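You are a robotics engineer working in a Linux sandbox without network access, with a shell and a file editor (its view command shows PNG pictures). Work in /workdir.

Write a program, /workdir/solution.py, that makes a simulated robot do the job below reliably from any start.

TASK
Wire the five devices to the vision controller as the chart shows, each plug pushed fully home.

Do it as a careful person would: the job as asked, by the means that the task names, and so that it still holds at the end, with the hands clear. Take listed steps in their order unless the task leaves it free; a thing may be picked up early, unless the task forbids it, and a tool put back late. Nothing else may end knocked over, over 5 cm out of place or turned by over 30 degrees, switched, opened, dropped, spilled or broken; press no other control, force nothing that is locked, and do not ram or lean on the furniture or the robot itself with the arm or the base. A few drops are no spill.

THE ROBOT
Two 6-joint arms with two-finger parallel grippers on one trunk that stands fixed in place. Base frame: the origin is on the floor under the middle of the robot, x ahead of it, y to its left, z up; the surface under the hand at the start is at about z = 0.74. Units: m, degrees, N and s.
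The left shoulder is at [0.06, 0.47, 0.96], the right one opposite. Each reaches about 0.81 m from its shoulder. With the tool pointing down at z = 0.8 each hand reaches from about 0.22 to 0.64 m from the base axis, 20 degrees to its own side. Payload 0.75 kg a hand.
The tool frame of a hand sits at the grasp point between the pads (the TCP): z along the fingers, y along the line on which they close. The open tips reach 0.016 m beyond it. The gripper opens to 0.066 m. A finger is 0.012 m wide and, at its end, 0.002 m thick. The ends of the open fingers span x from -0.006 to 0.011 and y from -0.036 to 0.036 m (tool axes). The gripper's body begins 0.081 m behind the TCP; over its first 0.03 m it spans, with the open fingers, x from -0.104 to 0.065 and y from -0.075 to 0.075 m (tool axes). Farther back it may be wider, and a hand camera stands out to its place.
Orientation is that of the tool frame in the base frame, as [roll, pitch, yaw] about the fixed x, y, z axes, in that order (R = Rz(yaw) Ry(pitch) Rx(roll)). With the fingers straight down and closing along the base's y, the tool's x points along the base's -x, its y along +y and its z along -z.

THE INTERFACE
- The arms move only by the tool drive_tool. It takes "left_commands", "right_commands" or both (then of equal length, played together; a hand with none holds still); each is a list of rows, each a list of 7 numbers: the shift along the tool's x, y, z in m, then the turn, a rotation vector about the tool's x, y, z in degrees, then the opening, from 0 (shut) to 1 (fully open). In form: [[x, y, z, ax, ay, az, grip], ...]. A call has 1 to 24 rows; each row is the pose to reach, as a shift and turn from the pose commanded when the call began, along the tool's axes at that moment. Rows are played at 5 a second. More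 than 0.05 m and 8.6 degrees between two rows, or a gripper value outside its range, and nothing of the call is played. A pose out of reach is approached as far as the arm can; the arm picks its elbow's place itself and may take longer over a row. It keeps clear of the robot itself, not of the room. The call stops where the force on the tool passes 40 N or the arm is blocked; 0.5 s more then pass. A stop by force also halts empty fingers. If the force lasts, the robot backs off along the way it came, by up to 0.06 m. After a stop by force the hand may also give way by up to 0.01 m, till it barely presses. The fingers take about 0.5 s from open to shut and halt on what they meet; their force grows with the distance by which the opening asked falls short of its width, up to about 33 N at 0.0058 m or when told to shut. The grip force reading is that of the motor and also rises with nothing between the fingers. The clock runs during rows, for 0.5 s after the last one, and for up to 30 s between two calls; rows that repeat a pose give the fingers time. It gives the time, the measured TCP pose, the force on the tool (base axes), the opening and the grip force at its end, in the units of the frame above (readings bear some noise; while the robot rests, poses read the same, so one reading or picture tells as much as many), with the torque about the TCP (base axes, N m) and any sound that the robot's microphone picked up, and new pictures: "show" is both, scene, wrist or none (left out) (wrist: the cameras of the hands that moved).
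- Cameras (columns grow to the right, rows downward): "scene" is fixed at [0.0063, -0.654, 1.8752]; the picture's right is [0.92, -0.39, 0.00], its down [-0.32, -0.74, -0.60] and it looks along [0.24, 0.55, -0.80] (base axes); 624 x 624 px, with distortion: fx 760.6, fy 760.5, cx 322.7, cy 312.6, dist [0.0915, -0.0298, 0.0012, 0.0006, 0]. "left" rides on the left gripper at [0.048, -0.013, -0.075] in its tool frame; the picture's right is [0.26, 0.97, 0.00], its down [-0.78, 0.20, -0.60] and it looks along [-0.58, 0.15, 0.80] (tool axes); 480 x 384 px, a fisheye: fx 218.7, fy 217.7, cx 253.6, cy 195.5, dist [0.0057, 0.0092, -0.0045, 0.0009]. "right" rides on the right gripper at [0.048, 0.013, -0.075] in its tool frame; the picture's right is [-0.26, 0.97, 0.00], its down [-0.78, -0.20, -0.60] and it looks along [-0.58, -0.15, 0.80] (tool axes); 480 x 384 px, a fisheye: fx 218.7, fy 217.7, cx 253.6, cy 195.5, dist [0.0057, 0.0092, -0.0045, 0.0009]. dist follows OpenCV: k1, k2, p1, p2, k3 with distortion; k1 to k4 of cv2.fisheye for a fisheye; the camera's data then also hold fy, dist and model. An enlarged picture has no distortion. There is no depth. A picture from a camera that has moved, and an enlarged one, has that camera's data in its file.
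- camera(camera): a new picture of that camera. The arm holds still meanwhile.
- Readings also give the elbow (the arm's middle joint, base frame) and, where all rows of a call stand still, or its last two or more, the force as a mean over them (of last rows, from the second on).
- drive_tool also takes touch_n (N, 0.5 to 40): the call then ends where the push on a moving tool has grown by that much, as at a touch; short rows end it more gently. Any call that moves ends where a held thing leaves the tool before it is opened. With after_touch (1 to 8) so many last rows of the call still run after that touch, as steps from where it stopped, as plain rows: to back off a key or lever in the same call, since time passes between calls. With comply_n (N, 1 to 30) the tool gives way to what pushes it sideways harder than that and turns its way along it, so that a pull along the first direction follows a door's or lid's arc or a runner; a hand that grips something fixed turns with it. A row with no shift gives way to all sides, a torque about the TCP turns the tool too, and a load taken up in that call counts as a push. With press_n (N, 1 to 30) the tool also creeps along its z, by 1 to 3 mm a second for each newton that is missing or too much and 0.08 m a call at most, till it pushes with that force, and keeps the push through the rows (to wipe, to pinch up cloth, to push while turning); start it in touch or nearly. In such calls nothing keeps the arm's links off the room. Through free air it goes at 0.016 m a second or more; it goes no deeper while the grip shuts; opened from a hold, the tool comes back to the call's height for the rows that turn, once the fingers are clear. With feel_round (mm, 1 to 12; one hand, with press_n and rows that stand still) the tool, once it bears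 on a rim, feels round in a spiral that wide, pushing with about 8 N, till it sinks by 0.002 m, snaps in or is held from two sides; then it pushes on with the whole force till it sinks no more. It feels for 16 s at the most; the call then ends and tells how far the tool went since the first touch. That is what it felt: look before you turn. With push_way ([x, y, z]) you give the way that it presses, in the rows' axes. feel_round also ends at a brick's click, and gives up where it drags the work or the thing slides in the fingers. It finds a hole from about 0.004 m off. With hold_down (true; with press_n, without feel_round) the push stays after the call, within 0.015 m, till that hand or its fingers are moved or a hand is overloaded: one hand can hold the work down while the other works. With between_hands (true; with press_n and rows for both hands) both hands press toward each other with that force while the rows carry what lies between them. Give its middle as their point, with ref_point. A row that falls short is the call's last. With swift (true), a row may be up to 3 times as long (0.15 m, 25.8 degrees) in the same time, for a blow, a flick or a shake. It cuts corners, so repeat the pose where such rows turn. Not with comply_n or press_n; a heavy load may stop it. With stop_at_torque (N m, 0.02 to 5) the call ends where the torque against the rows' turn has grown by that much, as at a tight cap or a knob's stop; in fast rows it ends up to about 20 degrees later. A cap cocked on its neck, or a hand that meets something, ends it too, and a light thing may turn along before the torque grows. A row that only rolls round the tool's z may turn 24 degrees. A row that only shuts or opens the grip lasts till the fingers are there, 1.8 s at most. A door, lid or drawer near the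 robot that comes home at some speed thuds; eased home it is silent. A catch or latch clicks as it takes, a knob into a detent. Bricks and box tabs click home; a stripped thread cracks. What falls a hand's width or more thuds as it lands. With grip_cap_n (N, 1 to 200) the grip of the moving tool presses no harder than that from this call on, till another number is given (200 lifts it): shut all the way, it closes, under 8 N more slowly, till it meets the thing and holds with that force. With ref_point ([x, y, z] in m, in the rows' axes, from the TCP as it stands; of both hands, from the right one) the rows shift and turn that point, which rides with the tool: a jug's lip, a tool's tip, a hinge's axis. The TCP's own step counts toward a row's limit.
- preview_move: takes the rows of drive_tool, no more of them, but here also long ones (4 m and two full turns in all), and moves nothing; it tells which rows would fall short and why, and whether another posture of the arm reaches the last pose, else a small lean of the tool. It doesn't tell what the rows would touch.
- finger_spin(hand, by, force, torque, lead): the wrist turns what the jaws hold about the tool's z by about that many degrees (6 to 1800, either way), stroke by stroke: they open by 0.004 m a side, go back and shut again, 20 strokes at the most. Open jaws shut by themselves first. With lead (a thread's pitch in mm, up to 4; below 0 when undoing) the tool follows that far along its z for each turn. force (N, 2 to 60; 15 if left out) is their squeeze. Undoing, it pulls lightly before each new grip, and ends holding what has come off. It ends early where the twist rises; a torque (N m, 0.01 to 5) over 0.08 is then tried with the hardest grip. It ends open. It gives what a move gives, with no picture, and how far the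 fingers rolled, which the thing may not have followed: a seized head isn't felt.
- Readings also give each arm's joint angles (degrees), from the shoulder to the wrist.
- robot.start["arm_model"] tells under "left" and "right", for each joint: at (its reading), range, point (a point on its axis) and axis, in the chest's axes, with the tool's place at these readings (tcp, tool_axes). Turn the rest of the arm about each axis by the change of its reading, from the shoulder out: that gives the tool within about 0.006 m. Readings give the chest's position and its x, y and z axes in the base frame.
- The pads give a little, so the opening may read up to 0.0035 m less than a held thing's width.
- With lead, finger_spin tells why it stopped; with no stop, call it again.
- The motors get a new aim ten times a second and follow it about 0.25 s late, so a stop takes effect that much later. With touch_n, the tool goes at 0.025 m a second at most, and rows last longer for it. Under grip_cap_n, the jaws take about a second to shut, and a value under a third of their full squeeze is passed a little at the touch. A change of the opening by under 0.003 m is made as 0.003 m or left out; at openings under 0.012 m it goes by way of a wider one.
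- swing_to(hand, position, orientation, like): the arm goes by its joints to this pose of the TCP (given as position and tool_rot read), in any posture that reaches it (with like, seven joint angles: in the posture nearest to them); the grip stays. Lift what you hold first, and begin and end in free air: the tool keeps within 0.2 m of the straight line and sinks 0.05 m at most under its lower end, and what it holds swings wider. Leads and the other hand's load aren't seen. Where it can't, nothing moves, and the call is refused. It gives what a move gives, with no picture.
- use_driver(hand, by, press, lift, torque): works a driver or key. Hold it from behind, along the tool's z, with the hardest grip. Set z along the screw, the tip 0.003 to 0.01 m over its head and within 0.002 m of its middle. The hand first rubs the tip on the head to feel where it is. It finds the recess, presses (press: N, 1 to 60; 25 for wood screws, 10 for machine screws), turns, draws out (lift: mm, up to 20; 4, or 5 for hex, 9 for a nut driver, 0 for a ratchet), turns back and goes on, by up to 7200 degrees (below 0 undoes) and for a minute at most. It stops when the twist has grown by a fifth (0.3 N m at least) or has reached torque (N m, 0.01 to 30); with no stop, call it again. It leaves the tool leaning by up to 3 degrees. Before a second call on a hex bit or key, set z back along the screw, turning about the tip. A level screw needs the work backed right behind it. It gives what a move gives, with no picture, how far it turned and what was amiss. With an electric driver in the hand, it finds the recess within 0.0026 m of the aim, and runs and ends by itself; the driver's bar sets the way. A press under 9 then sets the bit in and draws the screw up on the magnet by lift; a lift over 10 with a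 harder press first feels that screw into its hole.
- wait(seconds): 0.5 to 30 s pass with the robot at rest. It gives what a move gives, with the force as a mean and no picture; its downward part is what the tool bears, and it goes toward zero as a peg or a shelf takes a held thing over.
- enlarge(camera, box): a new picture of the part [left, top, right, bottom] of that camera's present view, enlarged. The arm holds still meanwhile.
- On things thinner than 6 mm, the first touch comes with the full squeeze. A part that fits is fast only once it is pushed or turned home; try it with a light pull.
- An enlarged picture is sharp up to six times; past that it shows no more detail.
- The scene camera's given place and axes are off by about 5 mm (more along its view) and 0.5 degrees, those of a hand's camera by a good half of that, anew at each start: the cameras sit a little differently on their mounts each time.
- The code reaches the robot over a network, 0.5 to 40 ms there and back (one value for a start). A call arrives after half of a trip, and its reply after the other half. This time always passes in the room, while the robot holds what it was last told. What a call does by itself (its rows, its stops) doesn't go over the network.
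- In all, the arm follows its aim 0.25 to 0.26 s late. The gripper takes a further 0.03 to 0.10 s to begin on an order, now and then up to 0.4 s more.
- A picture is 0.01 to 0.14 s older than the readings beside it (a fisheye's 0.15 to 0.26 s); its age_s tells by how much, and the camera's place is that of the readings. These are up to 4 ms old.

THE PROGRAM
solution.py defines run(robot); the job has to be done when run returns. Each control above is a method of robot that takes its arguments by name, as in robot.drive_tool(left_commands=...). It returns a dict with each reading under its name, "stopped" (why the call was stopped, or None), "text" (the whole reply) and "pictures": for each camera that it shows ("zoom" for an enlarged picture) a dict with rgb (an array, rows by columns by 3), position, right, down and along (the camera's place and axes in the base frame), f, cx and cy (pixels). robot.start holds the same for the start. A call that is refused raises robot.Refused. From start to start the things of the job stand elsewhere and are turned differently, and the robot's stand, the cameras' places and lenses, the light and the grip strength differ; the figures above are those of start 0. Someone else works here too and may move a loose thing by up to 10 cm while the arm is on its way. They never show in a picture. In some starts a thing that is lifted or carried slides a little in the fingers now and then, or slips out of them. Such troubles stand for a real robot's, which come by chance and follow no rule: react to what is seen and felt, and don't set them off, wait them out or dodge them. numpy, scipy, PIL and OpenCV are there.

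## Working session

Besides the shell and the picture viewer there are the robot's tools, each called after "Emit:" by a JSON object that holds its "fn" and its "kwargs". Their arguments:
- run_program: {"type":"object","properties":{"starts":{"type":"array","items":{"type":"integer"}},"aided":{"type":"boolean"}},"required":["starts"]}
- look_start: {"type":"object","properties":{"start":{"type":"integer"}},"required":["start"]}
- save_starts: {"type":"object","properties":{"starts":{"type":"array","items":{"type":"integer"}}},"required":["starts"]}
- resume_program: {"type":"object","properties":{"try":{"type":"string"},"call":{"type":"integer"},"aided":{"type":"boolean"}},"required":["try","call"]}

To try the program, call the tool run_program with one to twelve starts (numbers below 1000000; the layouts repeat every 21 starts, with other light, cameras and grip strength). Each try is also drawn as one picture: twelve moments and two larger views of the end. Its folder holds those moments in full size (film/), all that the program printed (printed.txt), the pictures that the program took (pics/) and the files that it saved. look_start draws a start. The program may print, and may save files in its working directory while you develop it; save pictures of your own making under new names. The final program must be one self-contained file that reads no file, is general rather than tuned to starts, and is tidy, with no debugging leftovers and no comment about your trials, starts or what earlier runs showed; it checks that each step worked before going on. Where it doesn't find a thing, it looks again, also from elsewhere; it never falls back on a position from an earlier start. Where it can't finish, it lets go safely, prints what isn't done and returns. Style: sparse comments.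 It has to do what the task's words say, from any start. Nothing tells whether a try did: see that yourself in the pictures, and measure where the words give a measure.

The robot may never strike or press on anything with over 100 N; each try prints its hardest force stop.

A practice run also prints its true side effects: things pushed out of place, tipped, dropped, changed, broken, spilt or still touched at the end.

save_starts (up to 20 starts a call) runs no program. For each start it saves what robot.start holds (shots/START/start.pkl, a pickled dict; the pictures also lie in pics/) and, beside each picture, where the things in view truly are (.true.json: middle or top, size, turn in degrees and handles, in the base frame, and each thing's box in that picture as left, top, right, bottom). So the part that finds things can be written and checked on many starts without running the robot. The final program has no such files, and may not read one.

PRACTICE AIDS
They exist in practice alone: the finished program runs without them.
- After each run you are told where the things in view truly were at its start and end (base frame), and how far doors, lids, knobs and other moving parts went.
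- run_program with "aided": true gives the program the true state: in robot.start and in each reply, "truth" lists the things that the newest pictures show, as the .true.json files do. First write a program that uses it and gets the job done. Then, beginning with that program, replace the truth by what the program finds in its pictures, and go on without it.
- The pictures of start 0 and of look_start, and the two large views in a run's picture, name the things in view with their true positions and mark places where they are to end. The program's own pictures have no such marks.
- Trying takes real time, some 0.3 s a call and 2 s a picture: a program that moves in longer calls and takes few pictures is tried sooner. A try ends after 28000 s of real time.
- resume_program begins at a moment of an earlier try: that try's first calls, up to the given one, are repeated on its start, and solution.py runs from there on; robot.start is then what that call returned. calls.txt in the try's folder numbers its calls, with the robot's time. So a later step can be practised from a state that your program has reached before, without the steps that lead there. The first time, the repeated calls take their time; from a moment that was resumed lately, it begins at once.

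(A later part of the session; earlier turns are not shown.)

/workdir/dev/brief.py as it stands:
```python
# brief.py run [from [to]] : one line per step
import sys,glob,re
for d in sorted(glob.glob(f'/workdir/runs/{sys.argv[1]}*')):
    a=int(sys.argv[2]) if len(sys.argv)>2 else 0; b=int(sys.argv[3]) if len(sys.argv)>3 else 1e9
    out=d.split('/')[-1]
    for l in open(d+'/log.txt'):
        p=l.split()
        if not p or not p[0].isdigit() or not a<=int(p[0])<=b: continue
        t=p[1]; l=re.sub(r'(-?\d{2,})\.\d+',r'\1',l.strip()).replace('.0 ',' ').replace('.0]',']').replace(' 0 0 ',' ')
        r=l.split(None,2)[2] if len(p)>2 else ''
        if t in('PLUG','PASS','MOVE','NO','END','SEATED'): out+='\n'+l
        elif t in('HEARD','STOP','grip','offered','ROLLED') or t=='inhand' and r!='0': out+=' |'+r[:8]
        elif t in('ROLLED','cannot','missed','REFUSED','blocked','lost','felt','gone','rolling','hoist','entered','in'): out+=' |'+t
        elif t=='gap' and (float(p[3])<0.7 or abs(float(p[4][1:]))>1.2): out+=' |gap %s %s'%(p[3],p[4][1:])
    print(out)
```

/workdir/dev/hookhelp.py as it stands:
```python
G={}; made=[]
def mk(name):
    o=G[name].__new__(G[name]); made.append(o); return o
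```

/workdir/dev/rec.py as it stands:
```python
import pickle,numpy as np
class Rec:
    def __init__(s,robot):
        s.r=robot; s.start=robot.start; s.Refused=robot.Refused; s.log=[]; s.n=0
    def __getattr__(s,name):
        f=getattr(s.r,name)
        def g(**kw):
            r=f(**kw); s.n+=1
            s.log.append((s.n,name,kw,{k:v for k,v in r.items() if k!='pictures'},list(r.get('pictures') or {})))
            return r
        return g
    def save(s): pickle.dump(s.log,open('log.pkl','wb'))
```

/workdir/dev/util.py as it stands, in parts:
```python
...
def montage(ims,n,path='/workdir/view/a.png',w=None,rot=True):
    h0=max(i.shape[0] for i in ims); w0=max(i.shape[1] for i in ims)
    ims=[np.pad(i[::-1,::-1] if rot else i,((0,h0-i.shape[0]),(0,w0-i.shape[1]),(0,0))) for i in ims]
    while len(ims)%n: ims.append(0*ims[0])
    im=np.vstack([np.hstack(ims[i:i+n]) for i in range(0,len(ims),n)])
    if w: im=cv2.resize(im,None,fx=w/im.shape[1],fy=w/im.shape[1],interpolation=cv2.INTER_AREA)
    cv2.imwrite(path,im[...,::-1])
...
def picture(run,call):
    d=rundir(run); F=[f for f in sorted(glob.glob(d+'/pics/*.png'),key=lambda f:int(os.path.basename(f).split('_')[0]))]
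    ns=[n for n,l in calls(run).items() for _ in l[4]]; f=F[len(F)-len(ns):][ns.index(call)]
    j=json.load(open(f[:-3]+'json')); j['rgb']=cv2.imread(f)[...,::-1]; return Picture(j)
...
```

View /workdir/view/a.png

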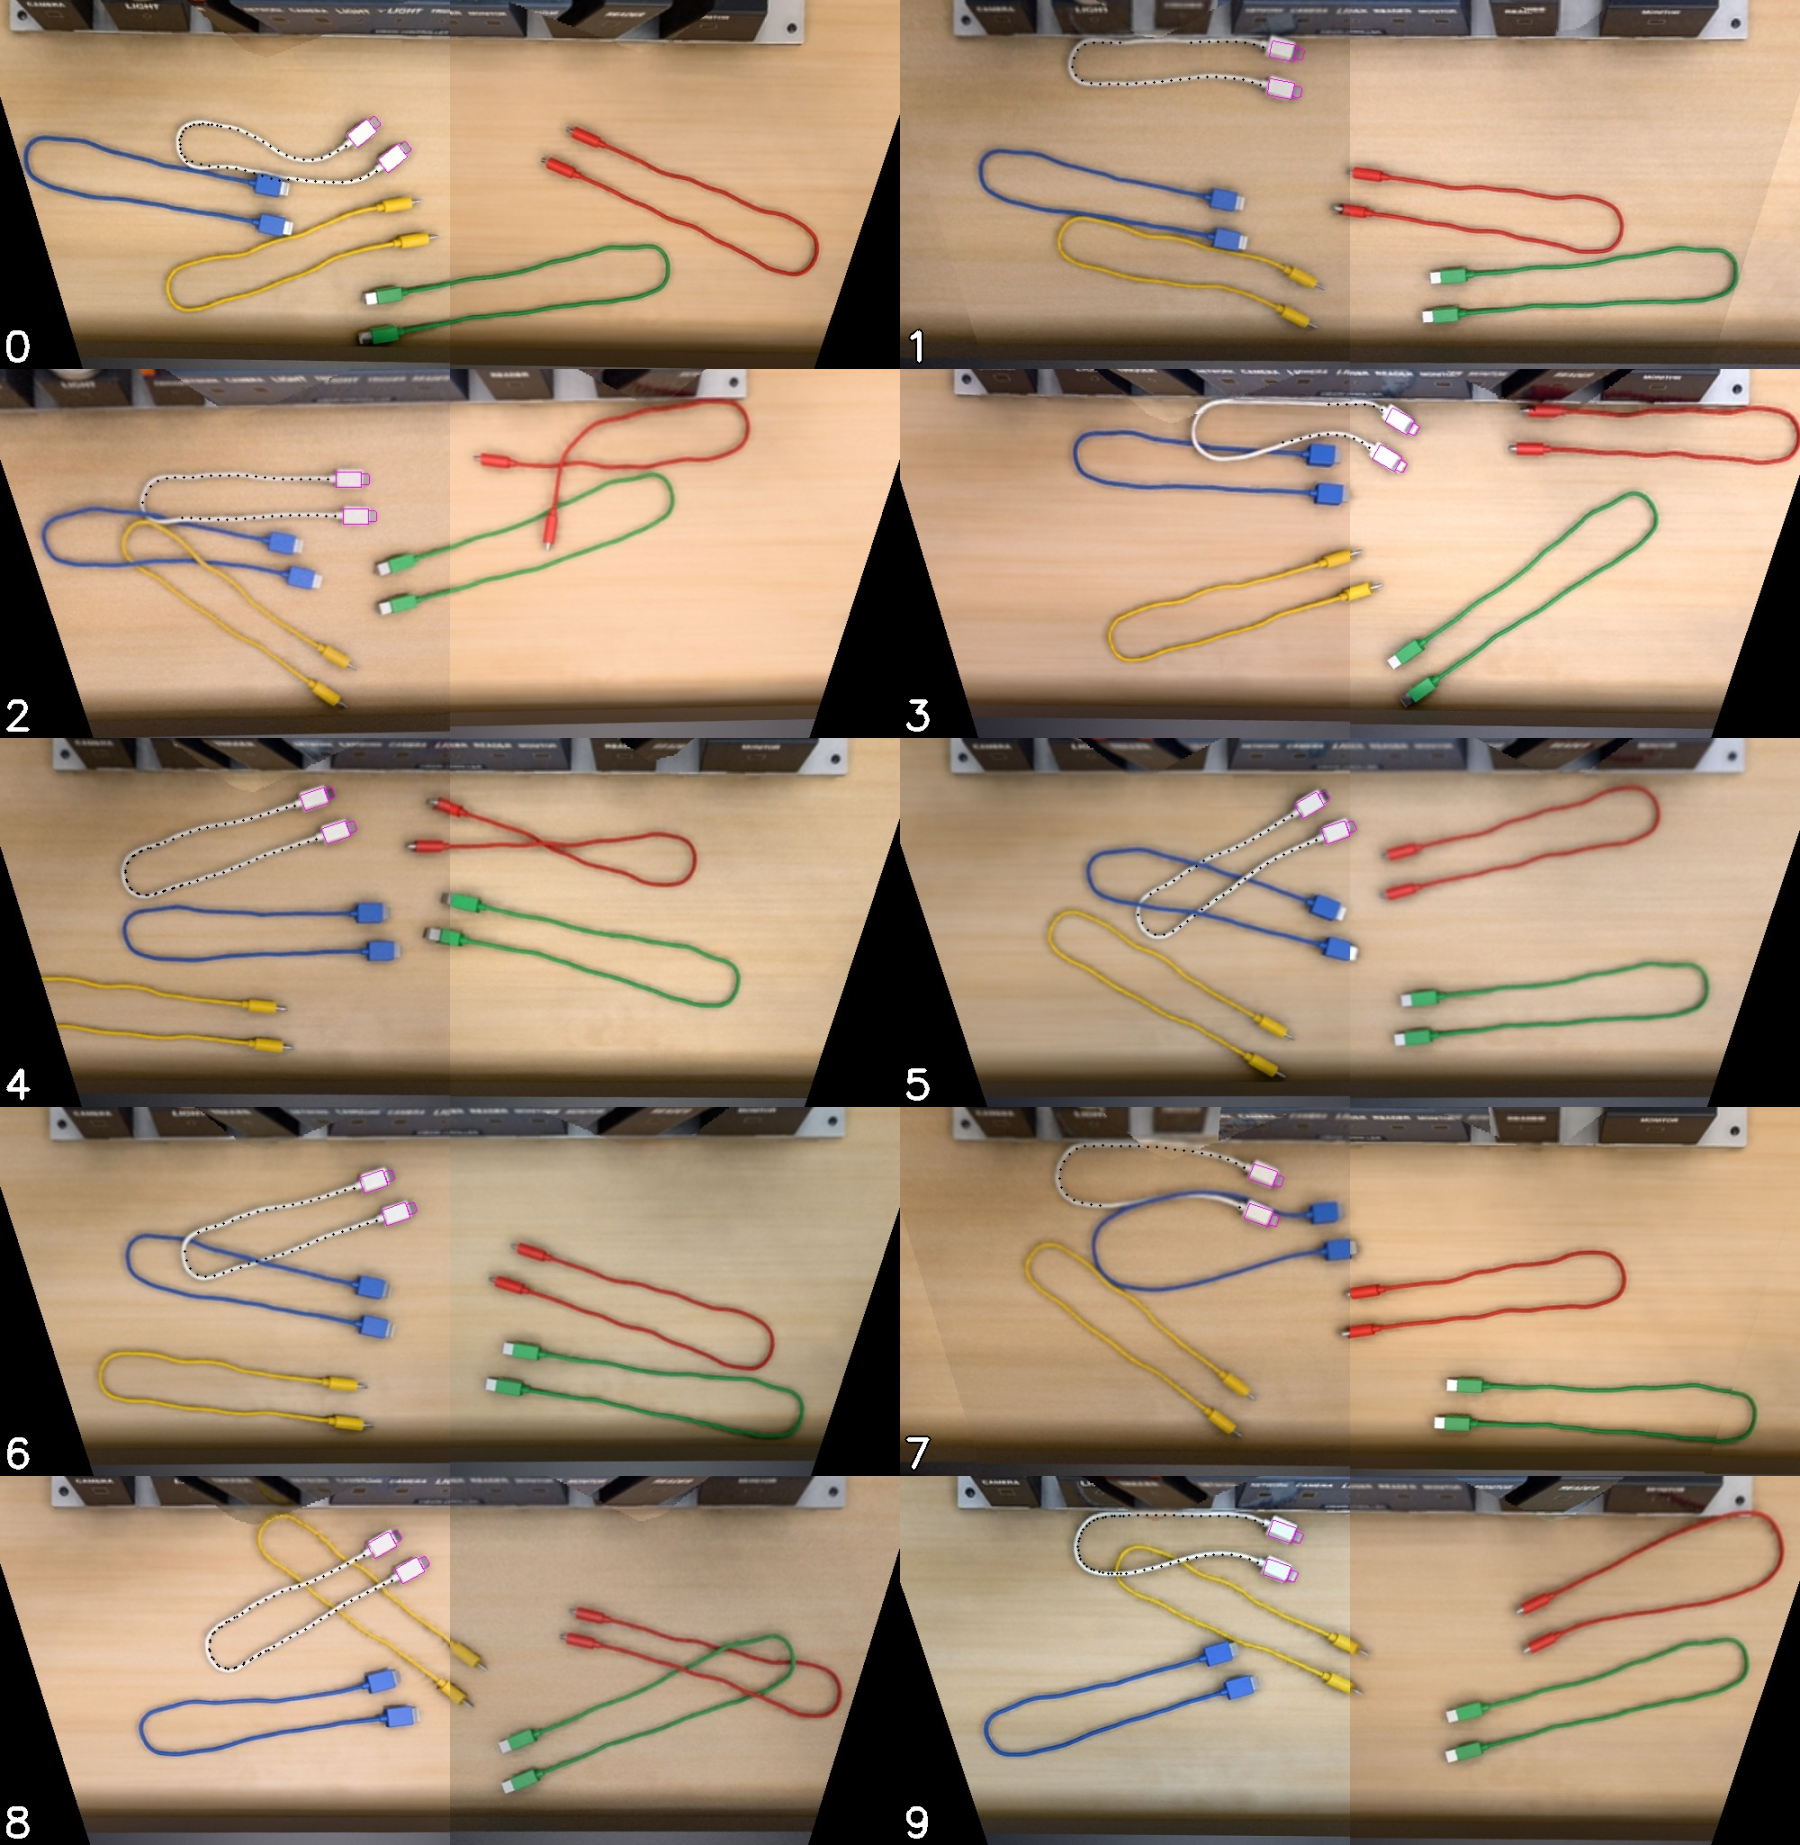

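View /workdir/view/b.png

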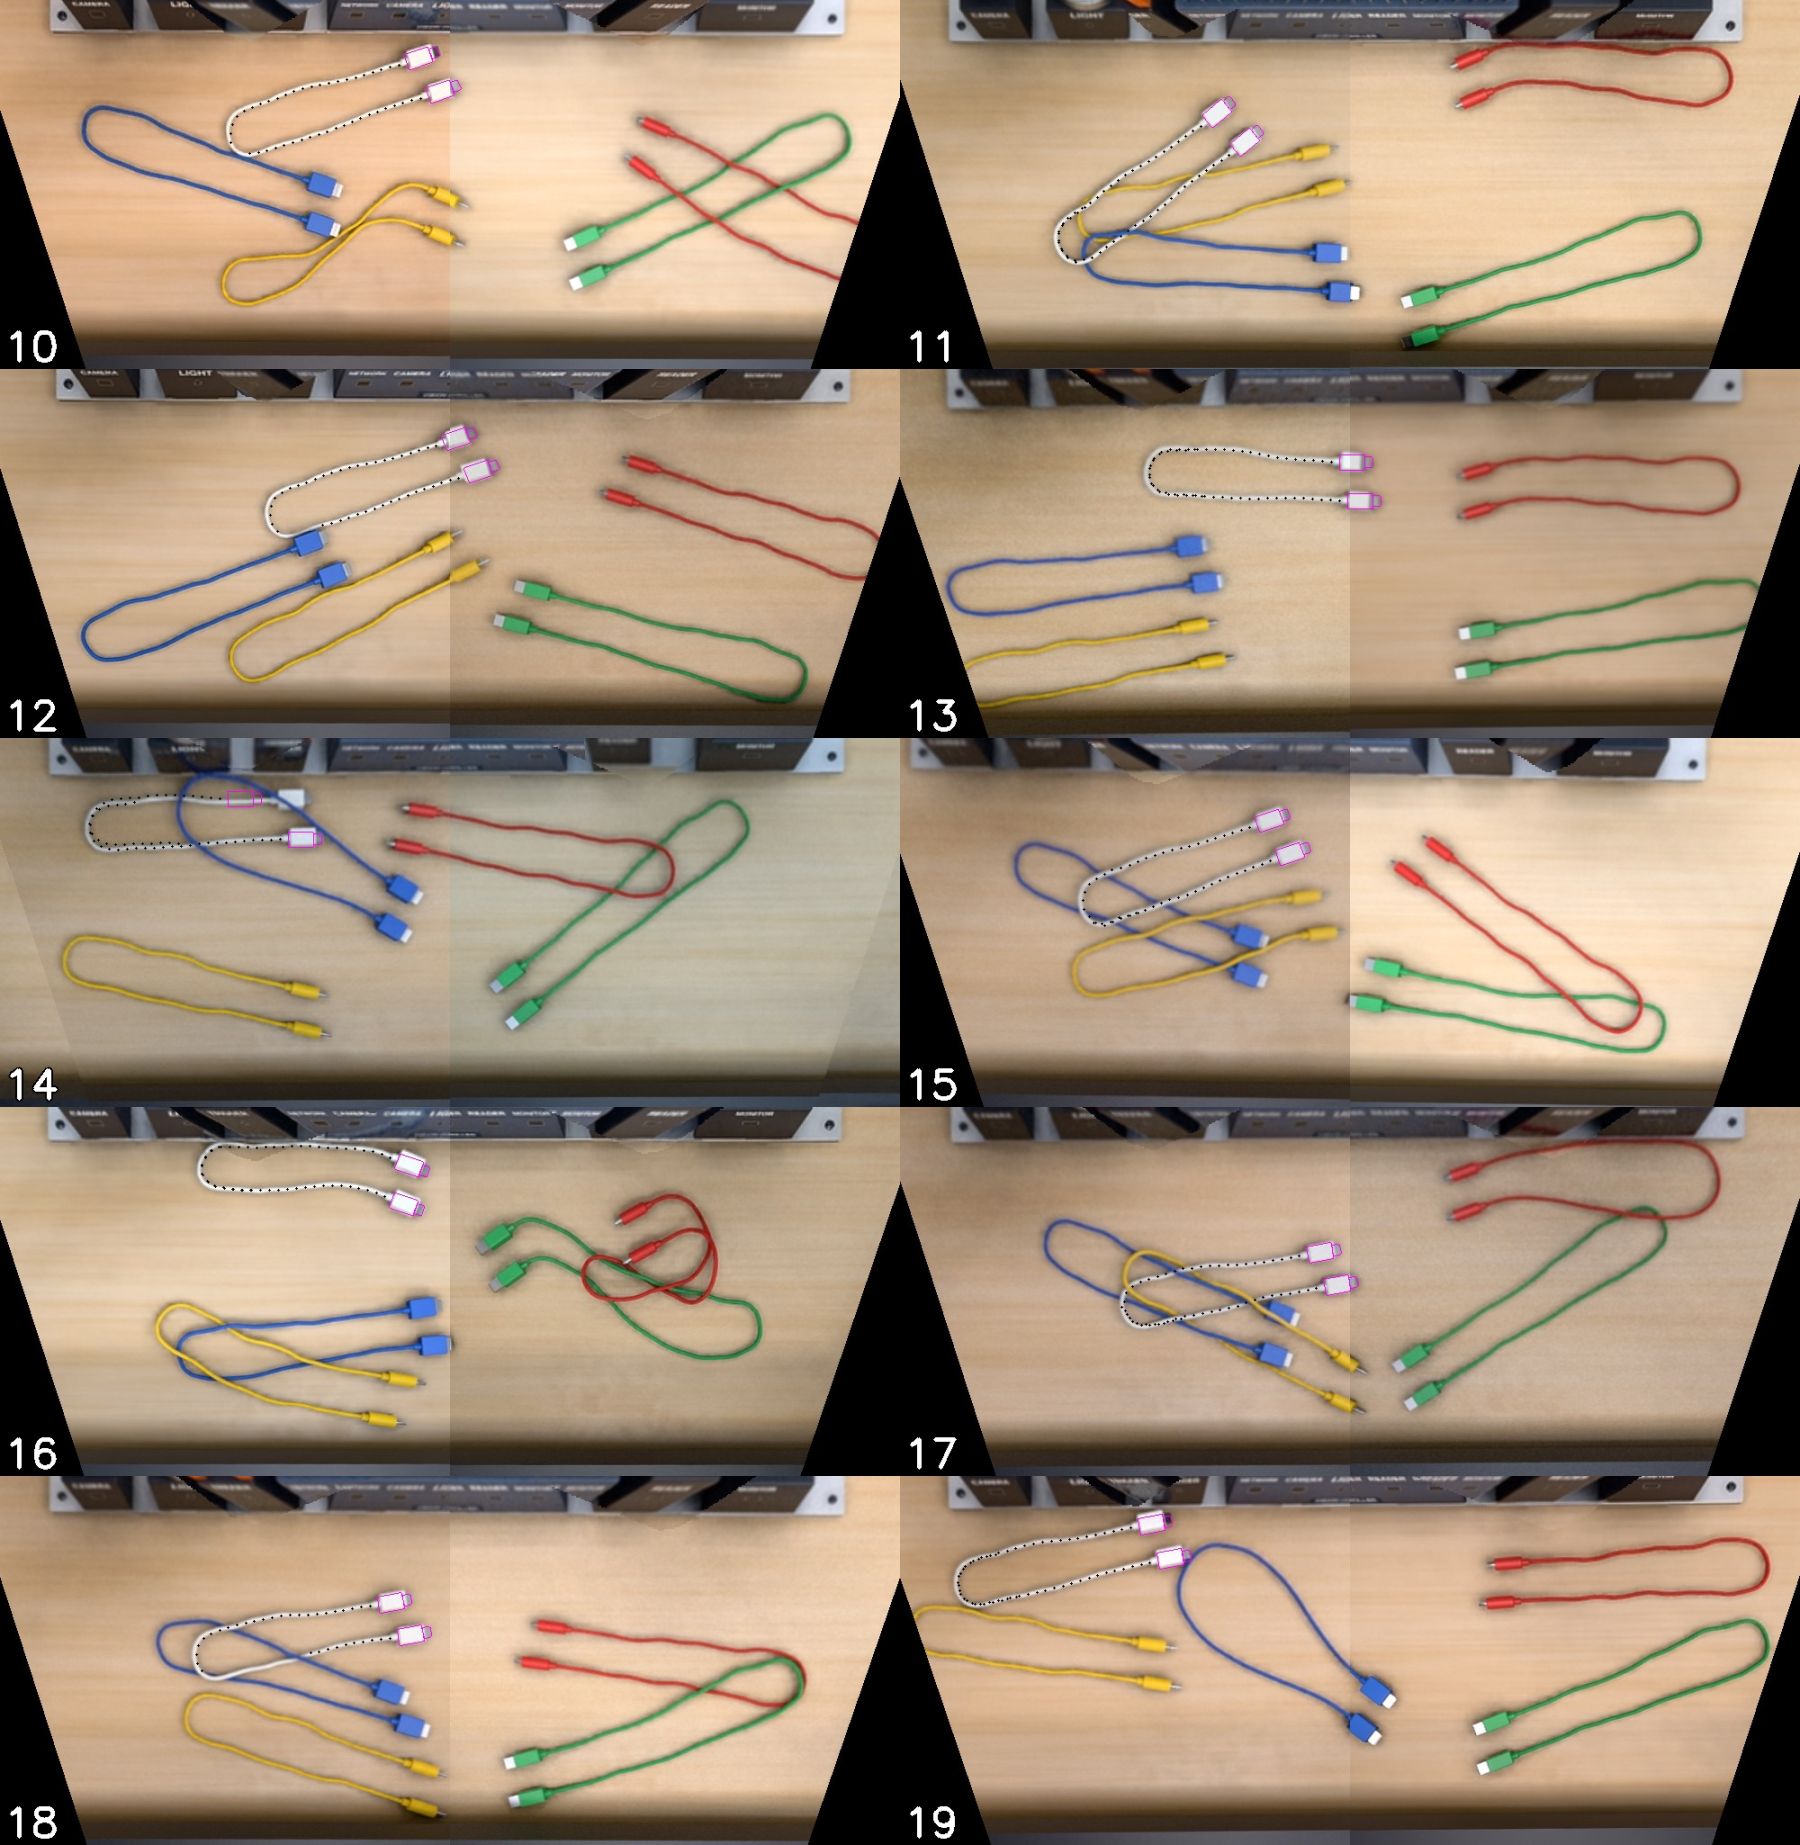

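```bash
cd /workdir; awk '$1>=1300 && $1<=1400' runs/030_start59/log.txt | grep -v -e hindrance -e option | cut -c1-170 | head -60; grep -B1 -h ' gone' runs/0{18,21,27,28,30}_start*/log.txt | grep lying | wc -l; grep -B1 ' gone' runs/0{27,28,30}_start*/log.txt | grep lying | cut -c1-150
```

```text
1306 ends yellow 0.57 (True, '[443.1 -48.4 -20.0]', 60)
1306 errands (-0.022, 2.7) 17.5r 15.6r 14.4r
1306 MOVE yellow right -0.022 [443.1 -48.4 -20.0] (0.009, 0.004) [10.0 0.0] to [420.0 -180.0 -32.1]
1311 lying [0.67, 0.61] 0.675 [441.2 -50.2 751.2 0.2 0.4 -15.5]
1313 lying [0.61, 0.63] 0.633 [440.2 -50.2 751.4 -2.0 1.1 -15.4]
1314 down [-1.2 0.1 1.2] [0.7 0.5 3.0]
1315 grip 10.9
1315 inhand 0
1319 lay [412.4 -175.2 763.3 180.0 11.2 147.9] 10.9
1321 CHECKPOINT yellow
1326 ends yellow 0.75 (True, '[381.0 -150.4 -90.0]', 60)
1326 errands (-0.022, 0.0) 4.1p 8.5p 6.6p 8.8p
1326 PLUG yellow right -0.022 [381.0 -150.4 -90.0] (0.016, 0) [30.0 0.0 -0.0 0.0]
1328 lying [0.2, 0.2] 0.255 [374.6 -152.9 753.3 -6.9 14.8 -98.1]
1328 gone
1328 CHECKPOINT yellow
1333 ends yellow 0.77 (True, '[382.0 -150.7 -90.0]', 60)
1333 errands (-0.022, 0.0) 9.1p 9.6p 12.1p 9.8p
1333 PLUG yellow right -0.022 [382.0 -150.7 -90.0] (0.016, 0.004) [30.0 0.0 -0.0 0.0]
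1335 lying [0.18, 0.25] 0.246 [376.2 -149.9 746.0 -8.6 -8.4 -93.5]
1335 gone
1335 CHECKPOINT yellow
1340 ends yellow 0.72 (True, '[381.0 -171.0 -90.0]', 60)
1340 errands (-0.022, 0.0) 4.8p 2.7p 5.5p 8.8p
1340 PLUG yellow right -0.022 [381.0 -171.0 -90.0] (0.016, 0) [30.0 0.0 -0.0 0.0]
1342 lying [0.34, 0.25] 0.343 [370.1 -172.1 750.9 -0.9 6.8 -101.1]
1342 gone
1342 CHECKPOINT yellow
1347 ends yellow 0.73 (True, '[381.0 -170.4 -90.0]', 60)
1347 errands (-0.022, 0.0) 5.9p 7.7p 10.4p 9.8p
1347 PLUG yellow right -0.022 [381.0 -170.4 -90.0] (0.016, 0.004) [30.0 0.0 -0.0 0.0]
1349 lying [0.3, 0.26] 0.304 [369.1 -175.9 747.8 0.9 0.8 -103.1]
1349 gone
1349 CHECKPOINT yellow
1354 ends yellow 0.74 (True, '[381.0 -171.0 -90.0]', 60)
1354 errands (-0.022, 0.0) 9.8p 7.5p 10.2p 9.8p
1354 PLUG yellow right -0.022 [381.0 -171.0 -90.0] (0.016, 0) [30.0 0.0 -0.0 0.0]
1356 lying [0.32, 0.26] 0.324 [369.3 -175.0 749.1 1.2 1.2 -102.8]
1356 gone
1356 CHECKPOINT yellow
1365 ends yellow 0.55 (True, '[515.6 143.8 -50.0]', 12)
1365 errands (-0.022, 3.3) 21.8r
1365 MOVE yellow left -0.022 [515.6 143.8 -50.0] (0.011, 0) [20.0 30.0] to [315.0 -90.0 -71.1]
1370 lying [0.26, 0.23] 0.259 [515.1 144.0 745.5 -0.2 -1.4 -42.5]
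1370 gone
1370 CHECKPOINT yellow
1379 ends yellow (False, '[385.3 -174.9 -78.4]', 81)
1379 errands (-0.022, 0.0) 18.7r 14.6r 14.4r
1379 MOVE yellow right -0.022 [382.7 -160.1 94.4] tow 0.015 [10.0 0.0] to [270.0 90.0 113.5]
1386 gone
1390 cord 0.629 [17.0 7.2 22.2 0.0 0.0 -5.0]
1394 cord 0.714 [1.0 0.3 1.3 0.0 0.0 0.0]
1396 down [-0.3 1.1 -0.6] [-4.3 -2.8 2.4]
1397 grip 0
1400 CHECKPOINT yellow
56
runs/027_start24/log.txt-216 lying [0.12, 0.14] 0.31 [439.7 -1.7 746.6 67.8 23.3 -33.6]
runs/027_start24/log.txt-228 lying [0.12, 0.05] 0.342 [444.4 -0.1 744.4 -16.2 33.4 -30.5]
runs/027_start24/log.txt-242 lying [0.09, 0.21] 0.247 [410.9 30.7 750.6 -68.4 19.5 112.0]
runs/027_start37/log.txt-296 lying [0.34, 0.32] 0.413 [354.4 -167.5 743.2 -10.3 26.6 -173.6]
runs/027_start37/log.txt-549 lying [0.32, 0.32] 0.324 [182.1 48.5 746.8 -0.2 -3.6 -176.1]
runs/027_start37/log.txt-651 lying [0.11, 0.09] 0.237 [366.2 -8.8 747.4 51.9 25.7 36.8]
runs/027_start37/log.txt-764 lying [0.2, 0.18] 0.225 [413.5 70.0 746.3 87.0 20.2 -88.3]
runs/027_start38/log.txt-195 lying [0.09, 0.05] 0.272 [341.2 -310.3 749.1 43.1 25.1 141.6]
runs/027_start38/log.txt-203 lying [0.1, 0.09] 0.182 [340.1 -316.1 752.2 103.0 -6.9 164.8]
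runs/027_start38/log.txt-210 lying [0.26, 0.25] 0.356 [395.8 -346.9 748.7 95.2 20.7 -27.1]
runs/027_start38/log.txt-701 lying [0.19, 0.14] 0.565 [369.9 -1.7 745.4 0.6 34.5 153.5]
runs/027_start38/log.txt-709 lying [0.17, 0.12] 0.252 [367.2 -0.6 750.5 2.4 22.1 152.2]
runs/027_start38/log.txt-716 lying [0.26, 0.22] 0.506 [374.7 -4.5 752.2 7.0 36.6 158.0]
runs/027_start38/log.txt-729 lying [0.09, 0.1] 0.0963 [405.7 2.5 747.8 88.1 -4.6 -3.0]
runs/027_start38/log.txt-742 lying [0.29, 0.32] 0.349 [182.0 721.9 747.8 95.6 16.3 -178.8]
runs/027_start38/log.txt-775 lying [0.17, 0.29] 0.327 [447.3 -276.3 748.1 101.1 22.1 111.6]
runs/027_start38/log.txt-787 lying [0.23, 0.19] 0.259 [422.4 -179.0 745.8 1.4 19.6 132.7]
runs/028_start35/log.txt-52 lying [0.06, 0.06] 0.0609 [445.3 251.2 747.5 58.4 16.7 97.6]
runs/028_start35/log.txt-146 lying [0.35, 0.21] 0.349 [357.8 -71.6 745.0 0.8 2.0 -83.9]
runs/028_start35/log.txt-153 lying [0.37, 0.23] 0.374 [357.8 -71.5 745.2 0.9 2.7 -84.0]
runs/028_start35/log.txt-160 lying [0.38, 0.22] 0.384 [357.7 -71.5 745.4 0.9 2.3 -84.3]
runs/028_start35/log.txt-174 lying [0.17, 0.21] 0.325 [381.3 177.5 748.2 93.5 18.8 -32.0]
runs/028_start35/log.txt-189 lying [0.16, 0.18] 0.241 [332.3 195.5 748.3 -72.0 -1.4 157.1]
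runs/028_start35/log.txt-205 lying [0.18, 0.21] 0.335 [315.4 174.5 744.1 63.6 4.9 -146.6]
runs/030_start27/log.txt-500 lying [0.06, 0.12] 0.148 [485.1 -209.9 751.6 89.3 1.5 -49.2]
runs/030_start33/log.txt-414 lying [0.0, 0.0] 0 [441.5 -146.7 746.5 -0.0 0.0 -60.0]
runs/030_start35/log.txt-129 lying [0.52, 0.32] 0.549 [415.8 -369.3 745.5 0.4 10.5 -96.2]
runs/030_start35/log.txt-136 lying [0.55, 0.37] 0.549 [415.5 -370.8 746.2 0.4 3.1 -95.1]
runs/030_start35/log.txt-143 lying [0.52, 0.38] 0.541 [416.0 -370.2 746.3 3.1 5.1 -95.6]
runs/030_start35/log.txt-158 lying [0.15, 0.1] 0.297 [421.3 -206.2 748.9 81.2 19.5 -169.6]
runs/030_start35/log.txt-174 lying [0.31, 0.31] 0.336 [433.4 -203.0 748.8 79.9 19.3 -171.0]
runs/030_start35/log.txt-189 lying [0.3, 0.37] 0.371 [487.9 -194.7 749.7 82.5 -0.8 6.3]
runs/030_start35/log.txt-203 lying [0.49, 0.27] 0.538 [423.8 -334.2 743.5 44.6 -0.2 82.6]
runs/030_start35/log.txt-217 lying [0.24, 0.29] 0.411 [392.9 -205.5 745.3 53.5 22.8 -46.9]
runs/030_start35/log.txt-232 lying [0.0, -0.02] 0 [432.8 -211.4 746.0 0.0 0.0 160.0]
runs/030_start59/log.txt-582 lying [0.0, -0.02] 0 [458.9 -317.5 746.0 0.0 0.0 150.0]
runs/030_start59/log.txt-593 lying [0.02, 0.01] 0.12 [468.2 -284.9 744.5 42.5 6.5 -137.0]
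runs/030_start59/log.txt-668 lying [0.19, 0.03] 0.29 [428.8 -260.5 746.4 41.8 -4.7 7.1]
runs/030_start59/log.txt-686 lying [0.18, 0.19] 0.251 [505.5 -285.8 746.2 -4.1 23.8 42.7]
runs/030_start59/log.txt-808 lying [0.1, -0.0] 0.141 [441.2 -317.9 748.9 -45.1 0.6 -3.8]
runs/030_start59/log.txt-951 lying [0.38, 0.37] 0.38 [460.3 203.0 746.4 0.0 -0.7 -120.1]
runs/030_start59/log.txt-966 lying [0.34, 0.34] 0.339 [451.5 196.8 747.0 -0.7 4.4 -121.5]
runs/030_start59/log.txt-993 lying [0.29, 0.3] 0.326 [490.3 246.0 743.1 -0.7 14.7 39.5]
runs/030_start59/log.txt-1328 lying [0.2, 0.2] 0.255 [374.6 -152.9 753.3 -6.9 14.8 -98.1]
runs/030_start59/log.txt-1335 lying [0.18, 0.25] 0.246 [376.2 -149.9 746.0 -8.6 -8.4 -93.5]
runs/030_start59/log.txt-1342 lying [0.34, 0.25] 0.343 [370.1 -172.1 750.9 -0.9 6.8 -101.1]
runs/030_start59/log.txt-1349 lying [0.3, 0.26] 0.304 [369.1 -175.9 747.8 0.9 0.8 -103.1]
runs/030_start59/log.txt-1356 lying [0.32, 0.26] 0.324 [369.3 -175.0 749.1 1.2 1.2 -102.8]
runs/030_start59/log.txt-1370 lying [0.26, 0.23] 0.259 [515.1 144.0 745.5 -0.2 -1.4 -42.5]
runs/030_start59/log.txt-1415 lying [0.23, 0.23] 0.235 [474.8 196.4 746.5 0.8 6.9 116.4]
runs/030_start59/log.txt-1554 lying [0.21, 0.24] 0.367 [510.9 141.9 742.6 -3.2 31.8 -56.6]
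```

```bash
cd /workdir; cat dev/replay.py dev/res.py dev/full.py; cat dev/resume.txt | tail -3
```

```text
# replay.py run ck : replans one step offline from the recorded pictures
from util import *
import sol
class Stop(Exception): pass
class Mock:
    Refused=Stop
    def __init__(s,run,n): s.run=run; s.n=n; s.c=calls(run)
    def __getattr__(s,name):
        def g(**kw):
            if name=='enlarge':
                while s.c[s.n+1][1]!='enlarge': s.n+=1
            elif s.c[s.n+1][1]!=name: return dict(stopped=None)
            s.n+=1; r=dict(s.c[s.n][3])
            if name=='enlarge':
                d=rundir(s.run); F=sorted(glob.glob(d+'/pics/*.png'),key=lambda f:int(os.path.basename(f).split('_')[0]))
                ns=[n for n,l in s.c.items() for _ in l[4]]; f=F[len(F)-len(ns):][ns.index(s.n)]
                j=json.load(open(f[:-3]+'json')); j['rgb']=cv2.imread(f)[...,::-1]; r['pictures']={'zoom':j}
            return r
        return g
def setup(run,ck):
    job=restore(None,rundir(run)+'/ck%04d.pkl'%ck); job.robot=Mock(run,ck)
    for a in job.arms.values(): a.fix=np.eye(4)
    if not hasattr(job,'rolls'): job.rolls=0; job.failed=[]; job.steps=dict.fromkeys(KINDS,0)
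    job.phantoms=getattr(job,'phantoms',[]); job.close_ups=getattr(job,'close_ups',[])
    for _,e in job.close_ups: e.closer=None
    return job
if __name__=='__main__':
    job=setup(sys.argv[1],int(sys.argv[2]))
    def stop(*a,**k): raise Stop
    job.pick=stop; t=time.time()
    try: job.step(KINDS[sys.argv[3]])
    except Stop: pass
    print('cpu',time.time()-t)


def run(robot):
    import glob
    t=time.time(); now=robot.start['time']; found=None
    for line in open('/workdir/dev/resume.txt'):
        d,n=line.split(); d='/workdir/runs/'+d
        for l in open(d+'/calls.txt'):
            p=l.split()
            if p and p[0]==n and abs(float(p[1])-now)<0.16: found=d,int(n)
    robot=record(robot); job=restore(robot,'%s/ck%04d.pkl'%found)
    job.phantoms=getattr(job,'phantoms',[]); job.close_ups=[]; job.failed=[]; job.steps=dict.fromkeys(job.steps,0)
    try:
        kind=next(KINDS[c] for c in ORDER if job.free_sockets(KINDS[c]))
        for _ in range(7):
            if job.free_sockets(kind):
                checkpoint(job,kind.colour); job.steps[kind.colour]+=1; job.step(kind)
        log('SEATED',len(job.seated)); show_table(job, job.overlook(0.17), [])
    finally:
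        robot.save(); log('END real',time.time()-t,'cpu',time.process_time())


main=run
def run(robot):
    robot=record(robot); t=time.time()
    try: main(robot)
    finally:
        robot.save(); log('END real',time.time()-t,'cpu',time.process_time())
021_start7 225
026_start11 384
025_start7 331
```

```bash
cd /workdir; cat > dev/t60.py <<'E'
from util import *
import sol
ims=[]
for a in sys.argv[1:]:
    r,s,n=a.split(':'); run=r+'_start'+s; pic=picture(run,int(n)); im=cv2.resize(pic.rgb,(400,400))[::-1,::-1].copy()
    cv2.putText(im,s+':'+n,(4,390),0,1,(0,0,0),5); cv2.putText(im,s+':'+n,(4,390),0,1,(255,255,255),2); ims.append(im)
montage(ims,5,rot=False,w=1800)
E
cd dev; python3 t60.py 030:35:129 030:35:158 030:35:174 030:35:189 030:35:203 030:35:217 030:59:1328 030:59:1342 030:59:951 030:59:1415 027:24:216 027:37:296 027:37:549 027:37:651 027:37:764 027:38:195 027:38:701 027:38:775 028:35:146 030:27:500; python3 brief.py 030_start35 0 330 | cut -c1-170
```

```text
030_start35
47 MOVE white left -0.195 [447 151 -90] (0.016, 0) [30 10] to [375 -90 -81] |17
67 PLUG white right -0.195 [373 -91 -80] (0.016, 0) [25 0 -0 0] |16 |snap
95 MOVE white left -0.066 [506 42 -30] (0.016, 0.004) [30 0] to [375 -90 -94] |17
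111 MOVE white right -0.066 [413 -89 -90] (0.016, 0.004) [10 0] to [420 -375 -98] |17
127 PLUG white right -0.066 [417 -370 -100] (0.016, 0) [30 0 -0 0] |gone
134 PLUG white right -0.066 [417 -369 -100] (0.016, 0.004) [30 0 -0 0] |gone
141 PLUG white right -0.066 [417 -368 -100] (0.016, 0) [30 0 -0 0] |gone
152 MOVE white right -0.066 [423 -203 -170] (0.009, 0.004) [10 0] to [315 -240 168] |gone
168 MOVE white right -0.066 [435 -201 -170] (0.016, 0) [0 0] to [300 -210 -177] |gone
184 PLUG white right -0.066 [486 -192 10] (0.016, 0) [25 0 -0 0] |gone
198 PLUG white right -0.066 [427 -330 80] (0.016, 0) [30 0 -0 0] |gone
212 MOVE white right -0.066 [394 -208 -50] (0.037, 0.0) [10 0] to [375 -285 -61] |gone
226 MOVE white right -0.066 [432 -211 160] (0.023, 0.004) [0 0] to [345 -90 150] |gone
242 MOVE white right -0.066 [370 -175 120] tow 0.015 [10 0] to [420 -255 121] |2.5
262 PLUG red left 0.28 [442 60 80] (0.016, 0) [20 -10 0 0] |11 |snap
293 PLUG red left 0.022 [510 59 10] (0.016, 0) [30 0] |11 |snap
324 PLUG blue right -0.33 [386 -154 -90] (0.016, 0) [20 0 -0 0] |19Traceback (most recent call last):
  File "/workdir/dev/t60.py", line 5, in <module>
    r,s,n=a.split(':'); run=r+'_start'+s; pic=picture(run,int(n)); im=cv2.resize(pic.rgb,(400,400))[::-1,::-1].copy()
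                                              ~~~~~~~^^^^^^^^^^^^
  File "/workdir/dev/util.py", line 27, in picture
    ns=[n for n,l in calls(run).items() for _ in l[4]]; f=F[len(F)-len(ns):][ns.index(call)]
                     ~~~~~^^^^^
  File "/workdir/dev/util.py", line 24, in calls
    def calls(run): return {l[0]:l for l in pickle.load(open(rundir(run)+'/log.pkl','rb'))}
                                                        ~~~~^^^^^^^^^^^^^^^^^^^^^^^^^^^^^
FileNotFoundError: [Errno 2] No such file or directory: '/workdir/runs/028_start35/log.pkl'
```

View /workdir/view/a.png

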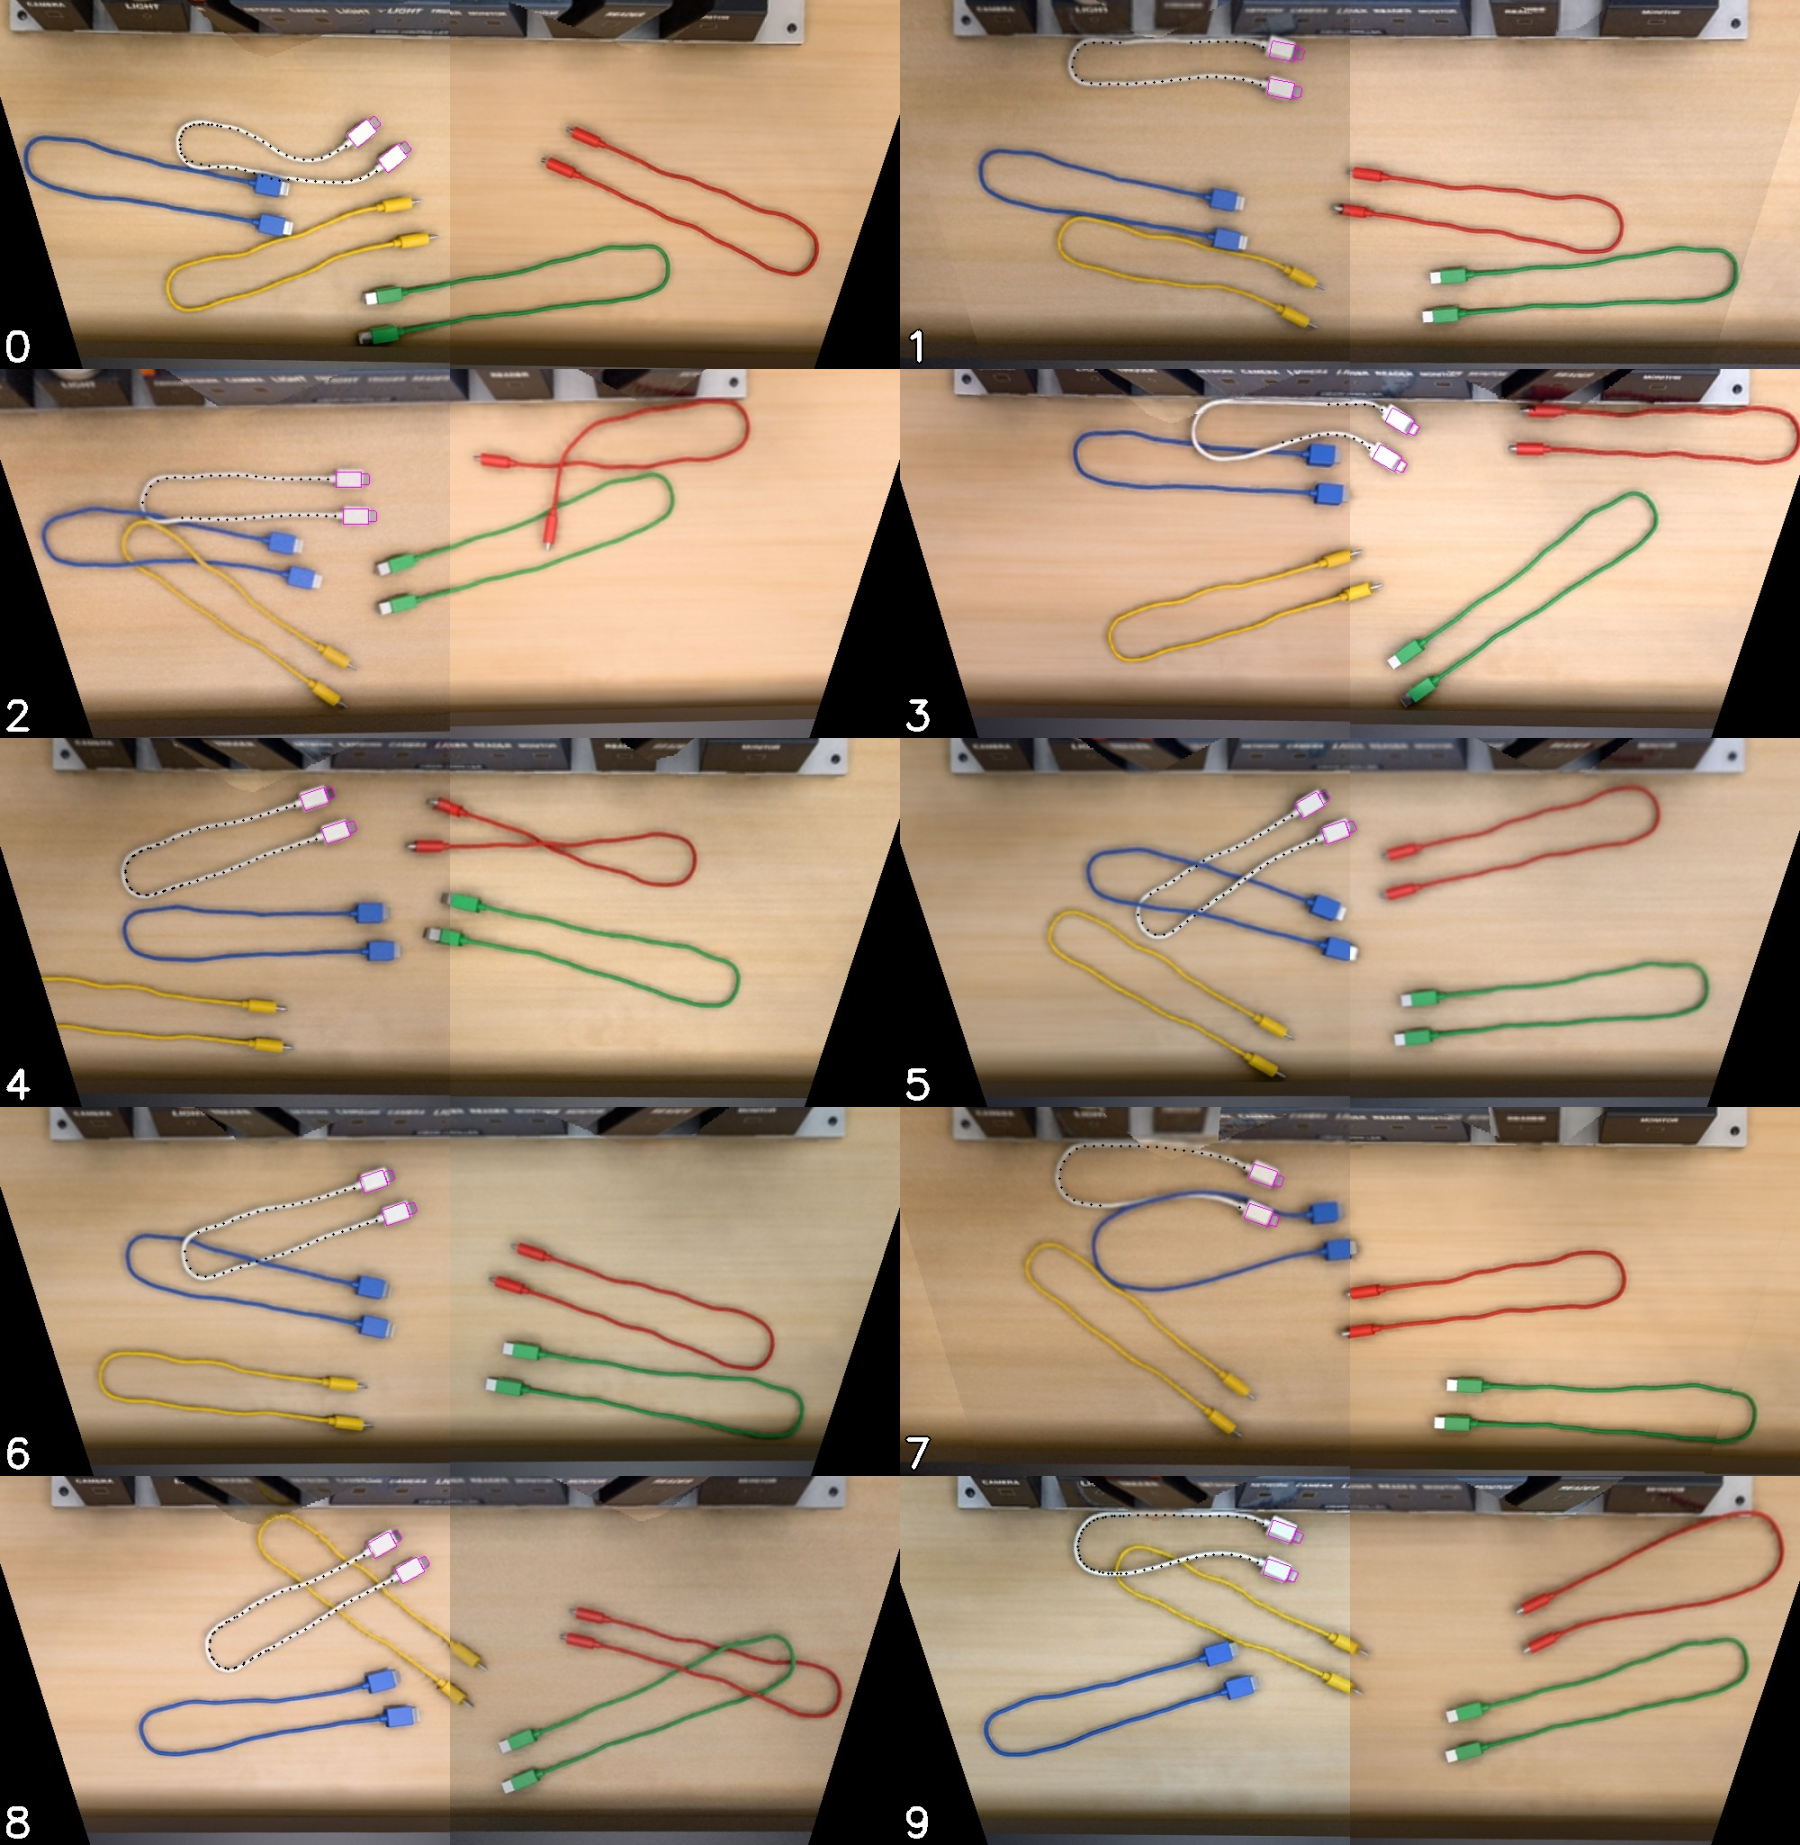

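```bash
cd /workdir/dev; python3 t60.py 030:35:129 030:35:158 030:35:174 030:35:189 030:35:203 030:35:217 030:59:1328 030:59:1342 030:59:951 030:59:1415 027:24:216 027:37:296 027:37:549 027:37:651 027:37:764 027:38:195 027:38:701 027:38:775 030:59:668 030:27:500 && echo done
```

```text
done
```

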